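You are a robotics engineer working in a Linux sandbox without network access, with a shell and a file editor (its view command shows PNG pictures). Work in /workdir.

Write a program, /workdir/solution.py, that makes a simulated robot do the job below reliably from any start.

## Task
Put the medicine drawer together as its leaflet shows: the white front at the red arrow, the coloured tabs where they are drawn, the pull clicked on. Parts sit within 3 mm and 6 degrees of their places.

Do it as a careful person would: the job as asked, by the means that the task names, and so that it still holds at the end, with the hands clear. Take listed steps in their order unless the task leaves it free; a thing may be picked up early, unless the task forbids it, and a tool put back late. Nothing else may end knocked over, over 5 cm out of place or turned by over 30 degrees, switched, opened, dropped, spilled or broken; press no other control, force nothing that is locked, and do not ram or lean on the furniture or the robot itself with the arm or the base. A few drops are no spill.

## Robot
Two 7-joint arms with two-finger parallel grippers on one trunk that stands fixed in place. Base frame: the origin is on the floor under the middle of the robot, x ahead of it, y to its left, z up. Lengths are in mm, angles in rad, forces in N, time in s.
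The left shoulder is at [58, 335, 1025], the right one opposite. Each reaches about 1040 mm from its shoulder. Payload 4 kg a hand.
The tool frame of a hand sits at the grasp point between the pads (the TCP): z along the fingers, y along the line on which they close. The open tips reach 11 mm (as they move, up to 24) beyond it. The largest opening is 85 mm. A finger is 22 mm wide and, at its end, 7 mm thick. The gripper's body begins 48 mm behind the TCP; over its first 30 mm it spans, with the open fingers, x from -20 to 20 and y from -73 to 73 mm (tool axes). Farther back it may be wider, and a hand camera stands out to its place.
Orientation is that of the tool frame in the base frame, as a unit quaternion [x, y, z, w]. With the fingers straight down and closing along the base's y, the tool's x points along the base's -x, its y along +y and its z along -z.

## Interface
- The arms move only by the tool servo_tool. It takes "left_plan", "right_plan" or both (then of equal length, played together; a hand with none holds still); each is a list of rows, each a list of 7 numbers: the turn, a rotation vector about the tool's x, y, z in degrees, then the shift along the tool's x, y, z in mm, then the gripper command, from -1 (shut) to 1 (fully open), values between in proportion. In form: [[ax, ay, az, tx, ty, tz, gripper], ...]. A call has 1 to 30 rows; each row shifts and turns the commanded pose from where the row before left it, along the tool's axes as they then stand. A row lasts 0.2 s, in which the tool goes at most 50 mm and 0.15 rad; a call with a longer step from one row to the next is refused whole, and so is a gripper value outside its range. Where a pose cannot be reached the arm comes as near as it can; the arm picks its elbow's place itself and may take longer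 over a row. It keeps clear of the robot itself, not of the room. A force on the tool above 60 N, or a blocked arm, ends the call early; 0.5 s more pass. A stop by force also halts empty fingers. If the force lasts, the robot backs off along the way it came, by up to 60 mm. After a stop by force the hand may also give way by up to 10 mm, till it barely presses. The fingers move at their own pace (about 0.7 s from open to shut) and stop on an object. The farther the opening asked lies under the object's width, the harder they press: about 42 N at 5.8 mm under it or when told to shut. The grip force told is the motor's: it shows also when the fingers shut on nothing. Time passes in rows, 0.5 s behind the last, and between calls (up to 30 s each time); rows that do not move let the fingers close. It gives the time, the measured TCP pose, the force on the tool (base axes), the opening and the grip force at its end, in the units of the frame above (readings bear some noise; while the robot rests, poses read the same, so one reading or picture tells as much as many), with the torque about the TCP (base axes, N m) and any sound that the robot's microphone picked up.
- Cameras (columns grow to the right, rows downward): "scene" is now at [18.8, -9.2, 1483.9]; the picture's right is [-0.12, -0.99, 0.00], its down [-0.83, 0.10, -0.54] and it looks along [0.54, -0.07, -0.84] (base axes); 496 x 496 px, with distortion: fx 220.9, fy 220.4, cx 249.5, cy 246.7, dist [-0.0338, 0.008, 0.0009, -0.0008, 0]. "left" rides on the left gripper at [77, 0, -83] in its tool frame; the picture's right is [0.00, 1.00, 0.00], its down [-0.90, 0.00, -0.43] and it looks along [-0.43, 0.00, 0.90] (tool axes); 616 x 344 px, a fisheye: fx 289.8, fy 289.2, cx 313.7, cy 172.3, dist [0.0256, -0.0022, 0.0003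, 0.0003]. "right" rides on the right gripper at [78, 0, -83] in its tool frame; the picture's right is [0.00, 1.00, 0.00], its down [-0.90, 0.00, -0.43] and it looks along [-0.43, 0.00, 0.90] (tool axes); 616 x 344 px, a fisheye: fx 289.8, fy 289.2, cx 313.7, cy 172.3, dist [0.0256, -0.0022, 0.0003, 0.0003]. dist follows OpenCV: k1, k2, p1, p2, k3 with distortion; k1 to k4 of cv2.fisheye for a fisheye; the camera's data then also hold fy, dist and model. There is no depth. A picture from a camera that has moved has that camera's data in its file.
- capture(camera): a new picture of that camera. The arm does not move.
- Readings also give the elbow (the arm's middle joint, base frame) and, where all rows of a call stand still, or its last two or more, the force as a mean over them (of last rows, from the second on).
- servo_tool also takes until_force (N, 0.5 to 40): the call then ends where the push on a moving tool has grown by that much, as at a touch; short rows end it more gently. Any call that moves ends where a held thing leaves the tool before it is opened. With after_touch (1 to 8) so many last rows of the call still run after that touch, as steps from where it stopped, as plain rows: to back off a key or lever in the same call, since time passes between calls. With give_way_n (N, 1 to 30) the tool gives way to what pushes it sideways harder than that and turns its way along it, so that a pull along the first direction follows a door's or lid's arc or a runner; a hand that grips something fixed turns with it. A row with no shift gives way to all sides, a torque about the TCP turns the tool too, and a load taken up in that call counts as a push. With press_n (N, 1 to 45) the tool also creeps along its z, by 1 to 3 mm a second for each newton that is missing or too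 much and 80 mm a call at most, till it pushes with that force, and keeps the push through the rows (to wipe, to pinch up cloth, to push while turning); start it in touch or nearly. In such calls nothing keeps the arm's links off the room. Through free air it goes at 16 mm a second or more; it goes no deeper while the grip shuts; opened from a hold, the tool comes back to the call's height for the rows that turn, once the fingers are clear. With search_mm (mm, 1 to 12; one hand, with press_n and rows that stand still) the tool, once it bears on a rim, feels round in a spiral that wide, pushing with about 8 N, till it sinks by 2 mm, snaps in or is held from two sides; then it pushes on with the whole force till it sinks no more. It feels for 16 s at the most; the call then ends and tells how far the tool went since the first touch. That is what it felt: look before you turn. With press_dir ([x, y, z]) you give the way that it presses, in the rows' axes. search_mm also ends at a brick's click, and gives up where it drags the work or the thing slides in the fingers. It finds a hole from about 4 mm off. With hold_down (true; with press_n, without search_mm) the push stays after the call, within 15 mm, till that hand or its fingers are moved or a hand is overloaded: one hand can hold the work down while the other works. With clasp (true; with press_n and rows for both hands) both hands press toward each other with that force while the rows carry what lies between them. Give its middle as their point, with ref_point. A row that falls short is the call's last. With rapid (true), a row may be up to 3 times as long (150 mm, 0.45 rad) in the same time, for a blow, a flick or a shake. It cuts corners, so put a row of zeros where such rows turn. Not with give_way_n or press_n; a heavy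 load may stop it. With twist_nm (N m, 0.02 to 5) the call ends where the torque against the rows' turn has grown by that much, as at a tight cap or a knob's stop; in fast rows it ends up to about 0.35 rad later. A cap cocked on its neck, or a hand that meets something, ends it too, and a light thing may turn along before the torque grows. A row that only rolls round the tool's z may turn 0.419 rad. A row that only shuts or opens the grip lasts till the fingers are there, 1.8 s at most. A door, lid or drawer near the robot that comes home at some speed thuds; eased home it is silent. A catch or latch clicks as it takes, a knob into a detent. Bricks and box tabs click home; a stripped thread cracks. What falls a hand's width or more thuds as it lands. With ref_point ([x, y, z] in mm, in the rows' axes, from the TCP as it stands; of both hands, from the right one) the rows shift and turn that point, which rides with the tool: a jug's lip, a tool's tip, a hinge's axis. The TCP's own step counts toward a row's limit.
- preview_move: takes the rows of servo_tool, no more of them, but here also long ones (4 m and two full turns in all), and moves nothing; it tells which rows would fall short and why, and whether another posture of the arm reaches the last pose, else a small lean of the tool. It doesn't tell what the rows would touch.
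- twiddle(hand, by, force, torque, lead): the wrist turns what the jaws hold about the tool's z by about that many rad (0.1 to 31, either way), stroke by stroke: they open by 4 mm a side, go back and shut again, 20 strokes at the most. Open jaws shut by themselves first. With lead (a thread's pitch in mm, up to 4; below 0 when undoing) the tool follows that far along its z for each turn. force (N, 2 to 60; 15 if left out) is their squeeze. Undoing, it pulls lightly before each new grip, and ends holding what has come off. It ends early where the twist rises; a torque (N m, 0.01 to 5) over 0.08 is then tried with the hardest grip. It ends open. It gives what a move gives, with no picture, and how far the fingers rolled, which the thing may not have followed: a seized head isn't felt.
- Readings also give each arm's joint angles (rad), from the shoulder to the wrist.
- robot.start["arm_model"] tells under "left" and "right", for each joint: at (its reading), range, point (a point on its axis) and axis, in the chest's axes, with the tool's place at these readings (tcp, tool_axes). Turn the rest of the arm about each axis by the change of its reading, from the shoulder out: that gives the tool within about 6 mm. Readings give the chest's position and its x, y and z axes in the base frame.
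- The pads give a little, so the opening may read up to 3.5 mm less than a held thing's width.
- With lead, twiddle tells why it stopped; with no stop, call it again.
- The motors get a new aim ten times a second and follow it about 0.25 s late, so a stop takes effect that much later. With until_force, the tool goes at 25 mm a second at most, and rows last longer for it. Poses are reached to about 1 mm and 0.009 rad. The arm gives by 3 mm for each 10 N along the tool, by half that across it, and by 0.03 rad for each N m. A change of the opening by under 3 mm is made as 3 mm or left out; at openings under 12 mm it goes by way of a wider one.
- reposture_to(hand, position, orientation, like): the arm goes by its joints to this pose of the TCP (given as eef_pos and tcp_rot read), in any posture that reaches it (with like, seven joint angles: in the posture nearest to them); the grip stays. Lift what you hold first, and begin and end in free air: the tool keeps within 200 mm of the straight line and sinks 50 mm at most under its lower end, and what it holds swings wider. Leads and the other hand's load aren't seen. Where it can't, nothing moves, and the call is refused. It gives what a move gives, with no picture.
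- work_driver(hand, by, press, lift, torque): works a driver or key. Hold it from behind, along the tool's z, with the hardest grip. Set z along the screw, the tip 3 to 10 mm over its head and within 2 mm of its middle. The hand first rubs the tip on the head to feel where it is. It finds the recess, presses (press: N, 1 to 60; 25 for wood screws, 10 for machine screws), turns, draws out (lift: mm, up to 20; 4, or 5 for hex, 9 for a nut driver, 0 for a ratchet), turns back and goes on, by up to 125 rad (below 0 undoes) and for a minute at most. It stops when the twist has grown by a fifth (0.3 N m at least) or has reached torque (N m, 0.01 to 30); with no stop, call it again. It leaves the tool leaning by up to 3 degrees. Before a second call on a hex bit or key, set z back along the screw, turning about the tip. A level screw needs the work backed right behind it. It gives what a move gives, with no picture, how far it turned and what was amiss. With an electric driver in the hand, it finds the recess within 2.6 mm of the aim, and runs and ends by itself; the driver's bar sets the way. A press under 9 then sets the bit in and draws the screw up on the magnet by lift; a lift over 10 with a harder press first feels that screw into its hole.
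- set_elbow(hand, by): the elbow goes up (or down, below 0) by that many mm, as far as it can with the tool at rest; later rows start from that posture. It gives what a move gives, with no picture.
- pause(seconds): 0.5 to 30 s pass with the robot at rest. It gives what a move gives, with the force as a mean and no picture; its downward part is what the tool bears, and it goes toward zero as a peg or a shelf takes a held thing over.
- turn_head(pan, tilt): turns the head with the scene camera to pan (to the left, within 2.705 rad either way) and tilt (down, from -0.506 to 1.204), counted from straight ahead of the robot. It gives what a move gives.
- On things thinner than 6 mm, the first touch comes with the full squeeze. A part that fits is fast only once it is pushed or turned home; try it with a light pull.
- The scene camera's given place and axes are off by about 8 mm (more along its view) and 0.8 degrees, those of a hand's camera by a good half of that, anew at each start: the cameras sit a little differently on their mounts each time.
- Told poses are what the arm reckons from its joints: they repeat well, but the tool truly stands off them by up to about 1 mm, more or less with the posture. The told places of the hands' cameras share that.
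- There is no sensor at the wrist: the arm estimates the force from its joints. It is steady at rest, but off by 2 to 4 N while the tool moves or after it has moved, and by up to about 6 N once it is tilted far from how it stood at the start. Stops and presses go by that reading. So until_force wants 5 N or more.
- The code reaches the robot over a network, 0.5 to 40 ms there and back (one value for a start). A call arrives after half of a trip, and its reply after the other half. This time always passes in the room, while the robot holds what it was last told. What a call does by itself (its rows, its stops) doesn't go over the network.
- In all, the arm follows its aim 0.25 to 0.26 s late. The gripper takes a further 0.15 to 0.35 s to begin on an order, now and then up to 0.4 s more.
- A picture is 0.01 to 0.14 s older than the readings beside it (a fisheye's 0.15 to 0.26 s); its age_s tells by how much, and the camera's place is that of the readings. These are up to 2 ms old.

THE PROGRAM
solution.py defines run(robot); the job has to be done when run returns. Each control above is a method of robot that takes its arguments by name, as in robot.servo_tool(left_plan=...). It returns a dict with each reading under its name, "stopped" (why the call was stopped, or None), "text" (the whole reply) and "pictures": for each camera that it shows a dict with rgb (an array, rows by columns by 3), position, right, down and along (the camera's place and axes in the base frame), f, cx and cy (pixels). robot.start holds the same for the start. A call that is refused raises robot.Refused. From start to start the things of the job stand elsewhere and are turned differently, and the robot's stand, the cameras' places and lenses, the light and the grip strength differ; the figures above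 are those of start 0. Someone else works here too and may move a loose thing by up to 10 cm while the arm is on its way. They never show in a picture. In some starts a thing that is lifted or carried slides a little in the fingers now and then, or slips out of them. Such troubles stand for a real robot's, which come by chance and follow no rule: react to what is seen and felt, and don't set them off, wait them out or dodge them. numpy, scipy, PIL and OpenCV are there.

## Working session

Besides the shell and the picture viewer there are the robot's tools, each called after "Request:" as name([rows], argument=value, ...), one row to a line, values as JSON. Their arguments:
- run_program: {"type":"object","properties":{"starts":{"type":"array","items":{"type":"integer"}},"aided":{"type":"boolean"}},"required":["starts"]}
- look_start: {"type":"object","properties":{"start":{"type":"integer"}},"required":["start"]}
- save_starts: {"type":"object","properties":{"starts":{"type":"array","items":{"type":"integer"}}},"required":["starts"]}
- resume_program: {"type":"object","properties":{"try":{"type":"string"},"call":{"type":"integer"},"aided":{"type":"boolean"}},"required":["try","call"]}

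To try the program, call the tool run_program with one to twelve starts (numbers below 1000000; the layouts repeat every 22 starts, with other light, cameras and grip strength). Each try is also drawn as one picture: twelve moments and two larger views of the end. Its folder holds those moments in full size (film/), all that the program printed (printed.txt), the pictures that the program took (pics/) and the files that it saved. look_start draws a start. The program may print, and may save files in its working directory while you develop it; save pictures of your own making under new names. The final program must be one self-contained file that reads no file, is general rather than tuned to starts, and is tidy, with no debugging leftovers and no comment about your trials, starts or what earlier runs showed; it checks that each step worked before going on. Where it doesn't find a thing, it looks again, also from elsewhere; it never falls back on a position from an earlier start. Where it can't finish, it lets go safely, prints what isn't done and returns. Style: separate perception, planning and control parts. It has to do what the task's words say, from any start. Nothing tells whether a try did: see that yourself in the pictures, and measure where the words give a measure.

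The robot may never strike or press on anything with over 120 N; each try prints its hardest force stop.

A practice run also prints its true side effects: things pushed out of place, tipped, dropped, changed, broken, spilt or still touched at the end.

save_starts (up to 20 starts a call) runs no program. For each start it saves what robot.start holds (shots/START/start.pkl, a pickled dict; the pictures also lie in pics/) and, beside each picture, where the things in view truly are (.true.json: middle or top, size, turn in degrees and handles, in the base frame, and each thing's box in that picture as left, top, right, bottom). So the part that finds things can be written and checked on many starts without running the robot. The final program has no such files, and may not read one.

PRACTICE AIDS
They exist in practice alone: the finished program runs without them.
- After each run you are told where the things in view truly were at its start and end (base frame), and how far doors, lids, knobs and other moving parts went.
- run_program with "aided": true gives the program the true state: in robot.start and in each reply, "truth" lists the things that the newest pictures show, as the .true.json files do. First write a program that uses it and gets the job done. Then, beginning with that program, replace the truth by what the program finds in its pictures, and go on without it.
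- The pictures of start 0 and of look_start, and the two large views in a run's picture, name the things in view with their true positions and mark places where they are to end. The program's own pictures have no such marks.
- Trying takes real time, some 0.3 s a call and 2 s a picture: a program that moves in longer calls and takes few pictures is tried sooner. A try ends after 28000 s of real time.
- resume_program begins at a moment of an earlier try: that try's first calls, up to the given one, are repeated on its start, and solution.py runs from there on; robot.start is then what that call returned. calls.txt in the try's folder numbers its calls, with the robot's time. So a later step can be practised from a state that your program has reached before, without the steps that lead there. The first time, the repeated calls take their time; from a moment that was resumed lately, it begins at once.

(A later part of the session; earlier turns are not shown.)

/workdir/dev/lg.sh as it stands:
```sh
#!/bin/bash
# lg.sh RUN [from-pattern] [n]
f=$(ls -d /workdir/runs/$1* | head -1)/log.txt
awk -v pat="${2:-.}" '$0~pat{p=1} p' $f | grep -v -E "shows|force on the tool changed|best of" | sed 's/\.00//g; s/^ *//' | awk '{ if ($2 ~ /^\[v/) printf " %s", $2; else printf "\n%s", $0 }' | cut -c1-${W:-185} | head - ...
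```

```bash
cd /workdir && cat src/60_task.py
```

```text
# ----------------------------------------------------------------------------
# The job
# ----------------------------------------------------------------------------
# From where the hands' cameras overlook the board: x, y toward the hand's own side, height, heading, lean.
STATIONS = ((-70, 160, 340, 0, 0), (-50, 300, 270, -90, 32))
LOW_STATION = (-70, 110, 210, -90, -42)
WIDER_STATIONS = ((-60, 330, 380, 0, 0), (30, 230, 340, -45, 10))
CLEAR = 88.0                    # over the board, fingers are clear of the drawer
ENTRY = 2.0                     # over the mouth of the grooves, a part is lined up
TRIES = 10


class Job:
    """Puts the drawer together, step by step."""

    def __init__(self, robot):
        self.rig = Rig(robot)
        self.holds = self.rig.holds
        self.scene = self.grasps = self.shoves = self.motion = self.drawn = None
        self.done = set()

    def set_up(self, T):
        self.scene = Scene(T)
        self.grasps = GraspPlanner(self.scene, self.rig.arms)
        self.shoves = ShovePlanner(self.scene, self.grasps)
        self.motion = MotionPlanner(self.scene, self.holds)

    # -- moving and looking

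    def go(self, arm, target, *other_targets):
        """Takes a hand to a pose, and the other to the first of its poses to which there is a way."""
        for other_target in other_targets or [parked(arm.other)]:
            paths = self.motion.together(arm, target, other_target)
            if paths:
                return self.rig.travel(paths, rest=2)
        raise Trouble(f"there is no free way for the {arm.name} hand")

    def rise(self, arm):
        """Draws a hand straight up till it is clear of the drawer."""
        arm.move(self.motion.raised(arm, arm.T, CLEAR), step=20, rest=2)

    def park(self):
        if self.scene:
            self.go(self.rig.left, parked(self.rig.left))

    def look(self, *arms):
        for hold in self.holds.values():
            hold.part.put(hold.arm.T @ inverse(hold.grasp))
        return [self.rig.look(arm) for arm in arms]

    def overlook(self, station):
        """Views of the board's halves from both hands."""
        x, y, height, heading, lean = station
        for arm in self.rig.arms:
            arm.opening = OPEN
        self.go(self.rig.left, *(
            arm.leaned(overhead(carry(self.scene.board.T, (x, arm.side * y, height)), arm.side * heading, lean))
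            for arm in self.rig.arms))
        return self.look(*self.rig.arms)

    # -- finding things

    def sight_board(self):
        """The kit as one body, roughly placed by the head's camera."""
        for arm in self.rig.arms:
            try:
                arm.reposture(parked(arm))
            except Trouble:
                note("REPOSTURE REFUSED")
                arm.move(parked(arm))
        for pan, tilt in ((0.0, 0.85), (0.5, 0.85), (-0.5, 0.85), (0.0, 0.5)):
            self.rig.call("turn_head", pan=pan, tilt=tilt)
            view = self.rig.look()
            score, T = find_board(view)
            note("board", score, T[:3, 3])
            if score > 0.35:
                kit = Body("kit", kit_shape(), T)
                fit([view], [kit], {kit: ON_TABLE}, (5, 4, 3, 2), (3, 3, 3, 0.3, 0.3, 0.3))
                return kit
        raise Trouble("the kit's board is not to be seen")

    def survey(self):
        """Finds the board and the parts on it, and how the cameras sit on the hands."""
        kit, views = self.sight_board(), []
        self.set_up(kit.T)
        for station, reach in zip((*STATIONS, LOW_STATION), (36, 14, 10)):
            steps = grid({0: (reach, 2), 1: (reach, 2), 2: (reach / 2, reach / 4), 5: (1.5, 1.5)})
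            for view in self.overlook(station):
                nudge(view, [view], [kit], [kit], steps)
                fit([view], [kit], {}, (5, 4, 3, 2), (30, 30, 30, 2, 2, 2))
                views.append(view)
            fit(views, [kit], {kit: ON_TABLE}, (2, 2), mounts=True)
            self.set_up(kit.T)
        note("kit", difference(np.eye(4), kit.T), [difference(np.eye(4), a.mount) for a in self.rig.arms])
        if support(views, [kit], [kit]) < 0.45:
            raise Trouble("the kit does not look as expected")
        self.scene.lock_on_all(views)
        self.scene.face_arrow(views)
        self.scene.missing.update([part for part in self.scene.parts.values() if not self.scene.shows(views, part)])
        for part in list(self.scene.missing):
            self.scene.find(views, part)
        show("survey", views, self.scene.bodies())

    def read_leaflet(self):
        """Reads from the leaflet behind the board where the tabs go."""
        for y in (20, -100, 140, -220, 260):
            arm = self.rig.left if y > 0 else self.rig.right
            frame = self.scene.board.T @ pose((258, y, 35), LEAFLET_AXES)
            with contextlib.suppress(Trouble):
                self.go(arm.other, parked(arm.other), *self.motion.facing(arm, frame))
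                view, = self.look(arm)
                show("leaflet", [view], self.scene.bodies())
                self.drawn = read_plan(view, frame)
            if self.drawn:
                return
        raise Trouble("the leaflet's plan is not to be seen")

    def search(self, part):
        """Looks for a part on the board, then also round it; tells whether it is found."""
        views = []
        for apron, stations in enumerate((STATIONS, WIDER_STATIONS)):
            views += [view for station in stations for view in self.overlook(station)]
            self.scene.lock_on_all(views)
            show("search", views, self.scene.bodies())
            if self.scene.find(views, part, apron):
                return True
        return False

    def inspect(self, part):
        """Looks closely from several sides how a loose part lies."""
        views = []
        for arm, T in self.motion.close_ups(self.rig.arms, part):
            arm.opening = OPEN
            if self.motion.together(arm, T, parked(arm.other)):
                self.go(arm, T)
                views += self.look(arm)
        self.scene.missing.add(part)
        self.scene.lock_on_all(views)
        show("close", views, self.scene.bodies() + [part])
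        if len(views) < 2 or not self.scene.find(views, part, 1, close=True):
            raise Trouble(f"the {part.name} is not to be found")
        self.scene.rest(views, part)

    def measure(self, hold, base):
        """Measures with both cameras how a held part stands to a base, and corrects the hold by that."""
        arm, part = hold.arm, hold.part
        views = self.look(arm, arm.other)
        edges = self.scene.in_fingers(views, part, backed(arm.T, -tip_reach(hold.width)), base)
        note("measure", [support([v], self.scene.bodies(), [part]) for v in views], difference(arm.T @ inverse(hold.grasp), part.T), "base", [support([v], self.scene.bodies(), self.scene.on(base)) for v in views])
        show("held", views, self.scene.bodies())
        if edges < 0.35:
            raise Trouble(f"the {part.name} is not to be seen in the fingers")
        hold.grasp = inverse(part.T) @ arm.T
        return views

    # -- taking and passing on

    def pinch(self, hold, T, slack=0.0, feel=False):
        """Takes an open hand along its fingers to T and shuts it; tells whether it has the part.

        With feel, the tips are first set down on what bears the part, so that they catch thin edges.
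        """
        arm, start, opening = hold.arm, hold.arm.T, hold.arm.opening
        arm.move(arm.leaned(backed(T, 28), limit=REACH), step=25)
        arm.move(T, until_force=10)
        note("reached", difference(T, arm.T), arm.read("ft_force"))
        if near(arm.T, T, 3, 2):
            arm.settle(T, 0.5, 1)
            if feel:
                arm.grip(min(opening, hold.width + 8))
                arm.move(backed(T, -4.5), step=1.0, until_force=6)
                note("felt down", difference(T, arm.T))
                arm.grip(hold.width + 2)
            arm.grip(0)
            note("gripped", arm.width, hold.width, arm.read("ft_force"), difference(T, arm.T))
            if arm.holds(hold.width, slack):
                self.holds[arm] = hold
                return True
            arm.grip(opening)
        arm.move(start, step=20)
        return False

    def approach(self, arm, part, local):
        """Brings a hand before a pose in a part's frame and sees that the part is still there; returns the view."""
        self.go(arm, arm.leaned(backed(part.T @ local, STANDOFF)))
        view, = self.look(arm)
        there = self.scene.confirm(view, part)
        show("pick", [view], self.scene.bodies())
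        if not there:
            raise Trouble(f"the {part.name} is no longer where it was")
        return view

    def pick(self, part, place):
        """Takes a part from where it stands or lies."""
        hold, local, opening = self.grasps.take(part, place)
        arm, skewed = hold.arm, angle_between(local[:3, 2], hold.grasp[:3, 2]) > 5
        note("PICK", part.name, describe(hold), opening - hold.width, "skew", angle_between(local[:3, 2], hold.grasp[:3, 2]))
        arm.opening = min(opening, OPEN)
        view = self.approach(arm, part, local)
        by_thin_edges = hold.width > 20 and part.shape.size[0] < 9
        if not self.pinch(hold, view.reached(part.T @ local), 10.0 * skewed, by_thin_edges):
            raise Trouble(f"the fingers did not get hold of the {part.name}")
        if not skewed:
            hold.grasp = inverse(view.reached(part.T)) @ arm.T
        if arm.move(arm.leaned(shifted(arm.T, 22 * Z), limit=REACH), until_force=20):
            raise Trouble(f"the {part.name} is caught on something")
        note("lifted", arm.width)
        if not arm.holds(hold.width):
            raise Trouble(f"the {part.name} does not sit well in the fingers")
        return hold

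    def shove(self, part):
        """Shoves a part that can't be taken as it lies with the shut fingers."""
        arm, touch, shift = self.shoves.shove(part)
        local, arm.opening = inverse(part.T) @ shifted(touch, -RUN_UP * unit(shift)), 0
        start = self.approach(arm, part, local).reached(part.T @ local)
        arm.move(arm.leaned(backed(start, 28), limit=REACH), step=25)
        if not arm.move(start, until_force=8) or near(arm.T, start, 1.5, 1):
            arm.move(shifted(start, RUN_UP * unit(shift) + shift), until_force=8)
            gone = max((arm.T - start)[:3, 3] @ unit(shift) - RUN_UP, 0)
            note("shoved", gone, arm.read("ft_force"))
            part.put_at(shifted(part.T, gone * unit(shift)), self.scene.board)
            arm.move(shifted(arm.T, -3 * unit(shift)))
        arm.move(arm.leaned(backed(arm.T, STANDOFF), limit=REACH), step=20)

    def hand_over(self, hold, taken):
        """Passes a part to the other hand; returns the hold in which it is then."""
        giver, taker, part = hold.arm, taken.arm, hold.part
        meeting = self.grasps.meeting(hold, taken)
        note("HANDOVER", describe(hold), describe(taken), carry(inverse(self.scene.board.T) @ meeting, part.shape.middle))
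        taker.opening = min(taken.width + 14, OPEN)
        self.go(giver, meeting @ hold.grasp, backed(meeting @ taken.grasp, STANDOFF))
        views = self.measure(hold, self.scene.board)
        if (not near(part.T, meeting, 12, 8) or between_hands(hold.grasps, taken.grasps)[0, 0] < 1.5
                or not self.pinch(taken, views[1].reached(part.T @ taken.grasp))):
            return hold
        del self.holds[giver]
        giver.grip(hold.width + 11)
        giver.move(backed(giver.T, STANDOFF), step=20)
        return taken

    def let_go(self, hold):
        del self.holds[hold.arm]
        hold.arm.grip(hold.width + 11)
        self.rise(hold.arm)

    def lay_down(self, hold):
        """Lowers a part that is still held onto a free spot of the board, and lets go."""
        arm, hold.width = hold.arm, max(hold.width, hold.arm.width)
        with contextlib.suppress(Trouble):
            if arm.is_loaded:
                self.rise(arm)
                self.go(arm, shifted(self.motion.free_spot(hold), 20 * Z))
        with contextlib.suppress(Trouble):
            if arm.is_loaded:
                arm.move(shifted(arm.T, (self.scene.level - arm.T[2, 3]) * Z), until_force=6)
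        self.let_go(hold)

    # -- putting in

    def line_up(self, hold, place):
        """Brings a held part over the mouth of its grooves; returns how high to let it go, or None if held unfit."""
        arm, part = hold.arm, hold.part
        for _ in range(4):
            self.measure(hold, self.scene.carcass)
            entry = place.at(place.depth + ENTRY, place.aside)
            cost, symmetry, short = (v[0] for v in self.grasps.puts(arm, part, place, hold.grasps))
            note("miss", difference(entry, part.T), cost)
            if np.isinf(cost) or symmetry or not near(shifted(entry, HOVER * Z), part.T, 25, 25):
                return None
            if near(entry, part.T, 2.0, 1.5):
                break
            arm.settle(holding(arm, entry, hold.grasp), rest=2)
        return short

    def lower(self, hold, place, offset, short):
        """Lowers a lined up part by feel; returns how high over its seat it got."""
        arm, self.rig.heard = hold.arm, ""
        entry, inside, seat = (holding(arm, place.at(height) @ pose(offset), hold.grasp)
                               for height in (place.depth + ENTRY, place.depth - 5, short or -3))
        arm.settle(entry)
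        if not arm.move(inside, step=1.0, until_force=6):
            arm.move(seat, until_force=10)
            if place.clicks:
                self.press(arm, place)
        note("lowered", difference(place.at(), arm.T @ inverse(hold.grasp)), arm.read("ft_force"))
        return hold.height_in(place)

    def press(self, arm, place):
        """Presses a part home; one that has yet to click is pressed harder and harder till it does."""
        for force in (15, 25, 35, 45):
            arm.press_down(force)
            note("press", force, arm.read("ft_force"), arm.T[:3, 3])
            if not place.clicks or self.rig.has_clicked:
                return

    def insert(self, hold, place):
        """Puts a held part in and lets go; returns False if it turns out to be held unfit for that."""
        arm, part = hold.arm, hold.part
        _, symmetry, _ = self.grasps.puts(arm, part, place, hold.grasps)
        hold.grasp = part.shape.symmetries[symmetry[0]] @ hold.grasp
        hover = place.depth + (2 if part in self.scene.strayed else 1) * HOVER
        self.go(arm, holding(arm, place.at(hover, place.aside), hold.grasp), *self.motion.watches(hold, place))
        for offset in ((0, 0, 0), (0, 0, 0), (0.6, 0, 0), (-0.6, 0, 0), (0, 0.6, 0), (0, -0.6, 0)):
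            short = self.line_up(hold, place)
            if short is None:
                self.rise(arm)
                return False
            height = self.lower(hold, place, offset, short)
            if height < short + 3:
                part.put(place.local @ pose(max(height, 0) * Z), place.base)
                self.let_go(hold)
                return True
            arm.move(holding(arm, place.at(place.depth + 2 * HOVER) @ pose(offset), hold.grasp), step=15, rest=2)
        raise Trouble(f"the {part.name} does not go in")

    def push_down(self, part, place):
        """Pushes a part that is in its grooves home with the shut fingers; returns the height felt."""
        push = self.grasps.push(part, place)
        arm, T = push.arm, holding(push.arm, place.at(place.miss(part)[2] + 3), push.grasp)
        note("PUSH", describe(push))
        arm.opening = 0
        self.go(arm, arm.leaned(shifted(T, HOVER * Z), limit=REACH), *self.motion.watches(push, place))
        arm.move(T, step=2, until_force=10)
        self.press(arm, place)
        height = push.height_in(place)
        note("felt", height)
        arm.move(arm.leaned(shifted(T, 2 * HOVER * Z), limit=REACH), step=20, rest=2)
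        return height

    def see_home(self, part, place, push_first):
        """Looks at a part in its grooves and pushes it down while it stands high; tells whether it sits."""
        for push in (push_first, True, True):
            heights = [self.push_down(part, place)] if push else np.arange(0, max(place.miss(part)[2], 0) + 2.5, 4)
            views = self.look(*self.rig.arms)
            there = self.scene.in_place(views, part, place, heights)
            note("SEATED", part.name, there, place.miss(part))
            show("done", views, self.scene.bodies())
            if not there or (heights[0] < 1.8 if push else place.miss(part)[2] < 1.3):
                return there
        return False

    # -- the whole

    def take_up(self, part, place):
        """Takes a part; one that no hand can take as it lies is first shoved to where one can."""
        for _ in range(3):
            try:
                return self.pick(part, place)
            except NoGrasp:
                self.shove(part)
                self.inspect(part)
        return self.pick(part, place)

    def bring(self, part, place):
        """Takes a part and puts it in, by way of the other hand if need be."""
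        hold = self.take_up(part, place)
        for _ in range(6):
            _, _, taken = self.grasps.choose(part, place, {hold.arm: hold.grasps})
            if taken:
                hold = self.hand_over(hold, taken)
            elif self.insert(hold, place):
                return
        raise Trouble(f"the {part.name} could not be brought into a good hold")

    def fit_in(self, part, place):
        """Finds a part and sees it into its place."""
        if part in self.scene.missing and not self.search(part):
            part.put(place.local, place.base)       # it may be hidden in the drawer
        if part in self.scene.missing | self.scene.strayed:
            self.inspect(part)
        if place.has(part) and self.see_home(part, place, True):
            return
        self.bring(part, place)
        if not self.see_home(part, place, place.clicks and not self.rig.has_clicked):
            raise Trouble(f"the {part.name} does not sit in its place")

    def do_step(self, step):
        """Puts in the parts {part: place} of one step; one that can't be taken as it lies waits for the others."""
        waiting = [(part, 1) for part in step if part not in self.done]
        while waiting:
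            part, count = waiting.pop(0)
            try:
                self.fit_in(part, step[part])
                self.done.add(part)
            except Trouble as trouble:
                print(f"Try {count} for the {part.name}: {trouble}.")
                note("TROUBLE", trouble)
                untouched = isinstance(trouble, NoGrasp) and not self.holds
                waiting.insert(len(waiting) if untouched else 0, (part, count + 1))
                if not untouched:
                    self.scene.missing.add(part)
                for hold in list(self.holds.values()):
                    self.lay_down(hold)
                if count == TRIES:
                    raise
            checkpoint(self)

    def check(self, parts):
        """Looks the drawer over; those of the parts that have left their places count as not done."""
        views = [view for station in STATIONS for view in self.overlook(station)]
        self.scene.lock_on_all(views)
        show("check", views, self.scene.bodies())
        lost = {part for part in parts if not self.scene.shows(views, part)}
        note("CHECK", [part.name for part in lost])
        self.done -= lost
        self.scene.missing |= lost

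    def assemble(self):
        """Does the leaflet's steps, then again what a later one has undone."""
        steps = leaflet(self.scene.carcass, self.scene.parts, self.drawn)
        for step in steps:
            self.do_step(step)
        self.check(itertools.chain(*steps[:-1]))
        for step in steps:
            self.do_step(step)


def run(robot):
    job = Job(robot)
    try:
        if not restore(job): job.survey()
        if not job.drawn: job.read_leaflet()
        job.assemble()
        print("The drawer is put together.")
    except Trouble as trouble:
        done = {part.name for part in job.done}
        print(f"Not finished: {trouble}. Not in place: {', '.join(name for name in PARTS if name not in done)}.")
    with contextlib.suppress(Trouble):
        job.park()
```

```bash
cd /workdir && W=200 dev/lg.sh 035_start33 "PICK pull" 110; echo; echo ======; W=200 dev/lg.sh 035_start36 "PICK blue" 40
```

```text
379.8 PICK pull r w14.6 tip[0 2 29] z[0 0.26 -0.97] x[0 1 0.30] 22 skew 0 [v041_pick]
406.8 reached [-0.43 0.32 -0.38 -0.01 -0.05 0.04] [0.10 0.80 2.10]
409.4 gripped 0 14.60 [-0.50 0.10 1.40] [-0.21 0.18 -0.53 -0.01 -0.05 0.04]
412.4 TROUBLE the fingers did not get hold of the pull
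412.4 checkpoint at call 227 [v042_search]
421.5 FIND pull 1381 0.49 0.94 -0.20 [-135.27 -123.68 -3.91 -84.72 12.39 142.32] [v043_close]
461.0 FIND pull 1002 0.46 0.97 -0.53 [-135.47 -123.31 -4.21 -84.50 11.77 142.06]
461.0 rest 28.55 [0.49]
461.0 plans [7.19 6.99]
461.0 PICK pull r w62.0 tip[-19 0 5] z[0.26 0 -0.97] x[1 0 0.30] 12 skew 0 [v044_pick]
480.3 reached [0.14 -0.44 -0.59 0.28 0.17 0.26] [-1.10 0.50 -1.40]
483.4 gripped 61.90 62 [-1 0.60 -0.20] [-0.25 -0.26 -0.17 -0.19 -0.04 -0.16]
484.8 lifted 61.90
484.8 plans [3.17]
492.8 in fingers 56 [1220.34 1225.26] 1225.47 0.45
492.8 measure [0.36 0.54] [0.33 0.79 -4.36 0.34 2.96 -0.15] base [0.67 0.73] [v045_held]
492.8 miss [-2.27 -0.60 19.57 0.51 2.96 0.24] 3.10
526.1 in fingers 56 [1161.86 922.74] 1161.86 0.38
526.1 measure [0.36 0.42] [-0.19 -0.44 0.06 -0.29 0.20 0.17] base [0.64 0.72] [v046_held]
526.1 miss [-0.14 -0.01 0.84 -0.33 0.12 0.38] 3.09
564.1     > servo_tool heard: snap
564.1 press 15 [-5.10 -1.80 14.60] [566 20.60 812.70]
564.1 lowered [1.05 0 0.20 0.08 -0.92 -0.02] [-5.10 -1.80 14.60]
567.6 in place [0.41]
567.6 SEATED pull True [-0.18 0.03 0.44 0.30 0.54 -0.20] [v047_done]
567.6 checkpoint at call 263
567.6 plans [6.75 5.25]
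567.6 PICK name plate r w2.0 tip[0 0 30] z[0 -0 -1] x[0 1 -0] 22 skew 0 [v048_pick]
577.1 reached [-0.10 0.17 0.37 -0.14 0.24 0.15] [1.40 0.10 1.50]
579.7 gripped 2.50 2 [1.50 0.30 1.70] [-0.10 0.17 -0.33 -0.22 0.16 -0.34]
581.1 lifted 2.50
581.1 plans [4.19]
587.5     > servo_tool left hand out of reach, approached as far as the arm can: row 28 (row 28: the arm would meet the other arm; short by 9.0 mm and 0.07 rad)
587.5 short of [-2.86 -9.44 1.87 -0.57 -0.37 4.15]
588.2     > servo_tool left hand out of reach, approached as far as the arm can: row 1 (row 1: the arm would meet the other arm; short by 9.0 mm and 0.07 rad)
588.2 NOT THERE [-2.78 -9.15 1.77 -0.60 -0.33 4.01] [0.98 0.31 0.24 2.05 0.80 0.37 2.25] [2019.96 33.42 72.14 159.67 36.33 57.47]
588.2 TROUBLE the left hand did not get to its place (out of reach)
600.4 checkpoint at call 277 [v049_search]
608.9 FIND name plate 644 1 0.90 -0.11 [-112.90 -140.40 1.45 -125.29 -1.17 127.70]
608.9 lettering -5.89
637.0 follow carcass [0.56 0.56 0.57 0.57 0.16 0.26 0.57 0.57 0.18] [0.07 -0.06 0 -0 0 -0.04] [v050_close]
637.0 FIND name plate 388 0.93 0.94 -0.94 [-149.13 -140.16 1.18 2.10 90.34 1.12]
637.0 lettering 32.02
637.0 rest 2.08 [1.05]
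637.0 plans [inf inf 12.52 12.57]
637.0 PICK name plate l w50.0 tip[1 0 14] z[1 0 0] x[0 0 1] 22 skew 0
658.3 short of [-3.20 -0.15 0.81 0.23 -0 0.24] [v051_pick]
662.2 reached [-0.05 0.70 0.61 -0 -0.23 -0.15] [-0.80 0.80 1.10]
666.6 felt down [-0.35 0.30 1.21 -0.11 -0.23 -0.15]
669.5 gripped 50.10 50 [0.70 1.50 3.20] [0.35 0.10 -0.69 -0.11 0.11 0.31]
670.9 lifted 50.10
670.9 plans [inf 10.33]
670.9 HANDOVER l w50.0 tip[0 -0 14] z[1 -0 0] x[-0 -0 1] r w2.0 tip[0 0 30] z[0 -0 -1] x[0 1 -0] [-40 -190 80]
679.8 in fingers 2 [1059.61 1017.51] 1059.61 0.82
679.8 lettering 14.58
679.8 measure [0.98 0.70] [0.80 -0.84 -0.14 0.35 -0.36 0.01] base [0.89 0.81] [v052_held]
683.9 reached [0.36 0.05 0.09 0.06 -0.12 -0.53] [2.20 -0.20 0.30]
686.6 gripped 2.50 2 [3 0.30 0.30] [0.26 0.19 -0.05 -0.30 -0.07 0.20]
689.3 plans [4.29]
696.1 in fingers 2 [279.05 265.69] 279.05 0.82
696.1 lettering 6.13
696.1 measure [0.79 0.91] [0.44 -0.24 0.06 0.02 0.24 0.03] base [0.65 0.67] [v053_held]
696.1 miss [1.01 -1.42 24.47 0.08 -0.01 0.04] 4.31
701.5 in fingers 2 [223.82 218.81] 223.82 0.63
701.5 lettering 3.53
701.5 measure [0.53 0.95] [0.29 0.06 -0.30 0.57 0.17 -0.10] base [0.63 0.73] [v054_held]
701.5 miss [0.16 -0.11 -0.56 0.66 -0.08 -0.15] 4.29
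708.9 lowered [-1.12 0.51 7.77 0.09 0.49 -0.16] [0.70 -0.40 -0.10]
711.1 in place [0.75 0.79 0.75]
711.1 SEATED name plate True [-0.42 -0.82 4.08 -0.24 -0.82 0.12] [v055_done]
711.1 PUSH r w0.0 tip[0 0 36] z[0 0 -1] x[0 1 0]
718.0 press 15 [-3.80 -2.10 15.30] [583.50 20.40 850.40]
718.0 felt -1.32
719.3 in place [1]
719.3 SEATED name plate True [0.40 -1.14 -1.69 0.05 1 -0.14] [v056_done]
719.3 checkpoint at call 331 [v057_check]
733.8 CHECK []

======

328.4 PICK blue tab r w10.8 tip[0 -5 9] z[0 0.50 -0.87] x[0 0.90 0.50] 22 skew 1.80 [v036_pick]
337.9 reached [0.83 -1.22 1.17 -0.01 0.16 -0.22] [0 -0.30 1.70]
340.5 gripped 10.80 10.80 [-0.50 0.30 1.50] [-0.11 0.12 -0.16 0.16 -0.34 0.41]
341.9 lifted 10.80
341.9 plans [1.25]
341.9 TROUBLE there is no free way for the right hand
354.3 checkpoint at call 205 [v037_search]
363.1 FIND blue tab 323 0.74 0.92 -1 [90.69 -280.11 -0.62 0.90 -1.42 -1.63]
363.1 notches [27.60 58.56 27.41 51.90] [v038_close]
406.0 FIND blue tab 257 0.68 0.96 -0.52 [89.53 -280.03 -0.46 0.82 -0.02 178.68]
406.0 notches [26.13 -10.52 -14.93 -56.78]
406.0 rest 0.51 [0.71]
406.0 plans [7.79 1.55]
406.0 PICK blue tab r w10.8 tip[0 2 13] z[0 0.50 -0.87] x[0 0.90 0.50] 22 skew 0 [v039_pick]
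421.0 reached [-0.48 0.12 1.22 0.50 0.07 -0.03] [1.20 1 1.40]
423.6 gripped 10.80 10.80 [1.90 1 0.60] [0.53 0.23 -0.73 -0.23 0.26 0.19]
425.0 lifted 10.80
425.0 plans [1.14]
428.7 in fingers 2 [209.97 210.12] 210.12 0.58
428.7 notches [15.60 -32.61 -30.54 -56.70]
428.7 measure [0.65 0.54] [0.02 -1.78 -0.37 -1.44 0.10 -0] base [0.82 0.82] [v040_held]
428.7 miss [-1.47 -3.28 21.98 -1.54 0.05 0.35] 1.12
434.7 in fingers 2 [221.06 220.09] 221.06 0.79
434.7 notches [15.97 -31.64 -32.21 -58.91]
434.7 measure [0.90 0.74] [0.06 0.42 -0.05 0.19 -0.02 0.13] base [0.84 0.82] [v041_held]
434.7 miss [0.21 0.55 0.02 -0.06 0.02 0.09] 1.11
442.5 lowered [0.23 1.03 0.31 -0.06 -0.18 0.20] [1.10 0.80 3.40]
445.3 in place [0.82]
445.3 SEATED blue tab True [-0.02 1.22 -0.21 0.09 -0.10 -0.07] [v042_done]
445.3 checkpoint at call 239 [v043_close]
457.5 FIND pull 1034 0.60 0.97 1.08 [-136.66 -183.06 1.06 -1.37 0.25 172.02]
457.5 rest 0.92 [0.61]
457.5 plans [2.60 2.02]
457.5 PICK pull r w14.6 tip[0 2 29] z[0 0.26 -0.97] x[0 1 0.30] 22 skew 0 [v044_pick]
484.3 reached [0.69 -0.08 0.05 -0.08 0.15 -0.11] [1.80 2.50 0.80]
487.1 gripped 14.70 14.60 [1.30 2.30 0.20] [-0.61 -0.30 -0.30 -0.24 0.08 0.44]
488.5 lifted 14.70
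488.5 plans [1.07]
497.6 in fingers 2 [1008.21 1011.63] 1011.63 0.60
```

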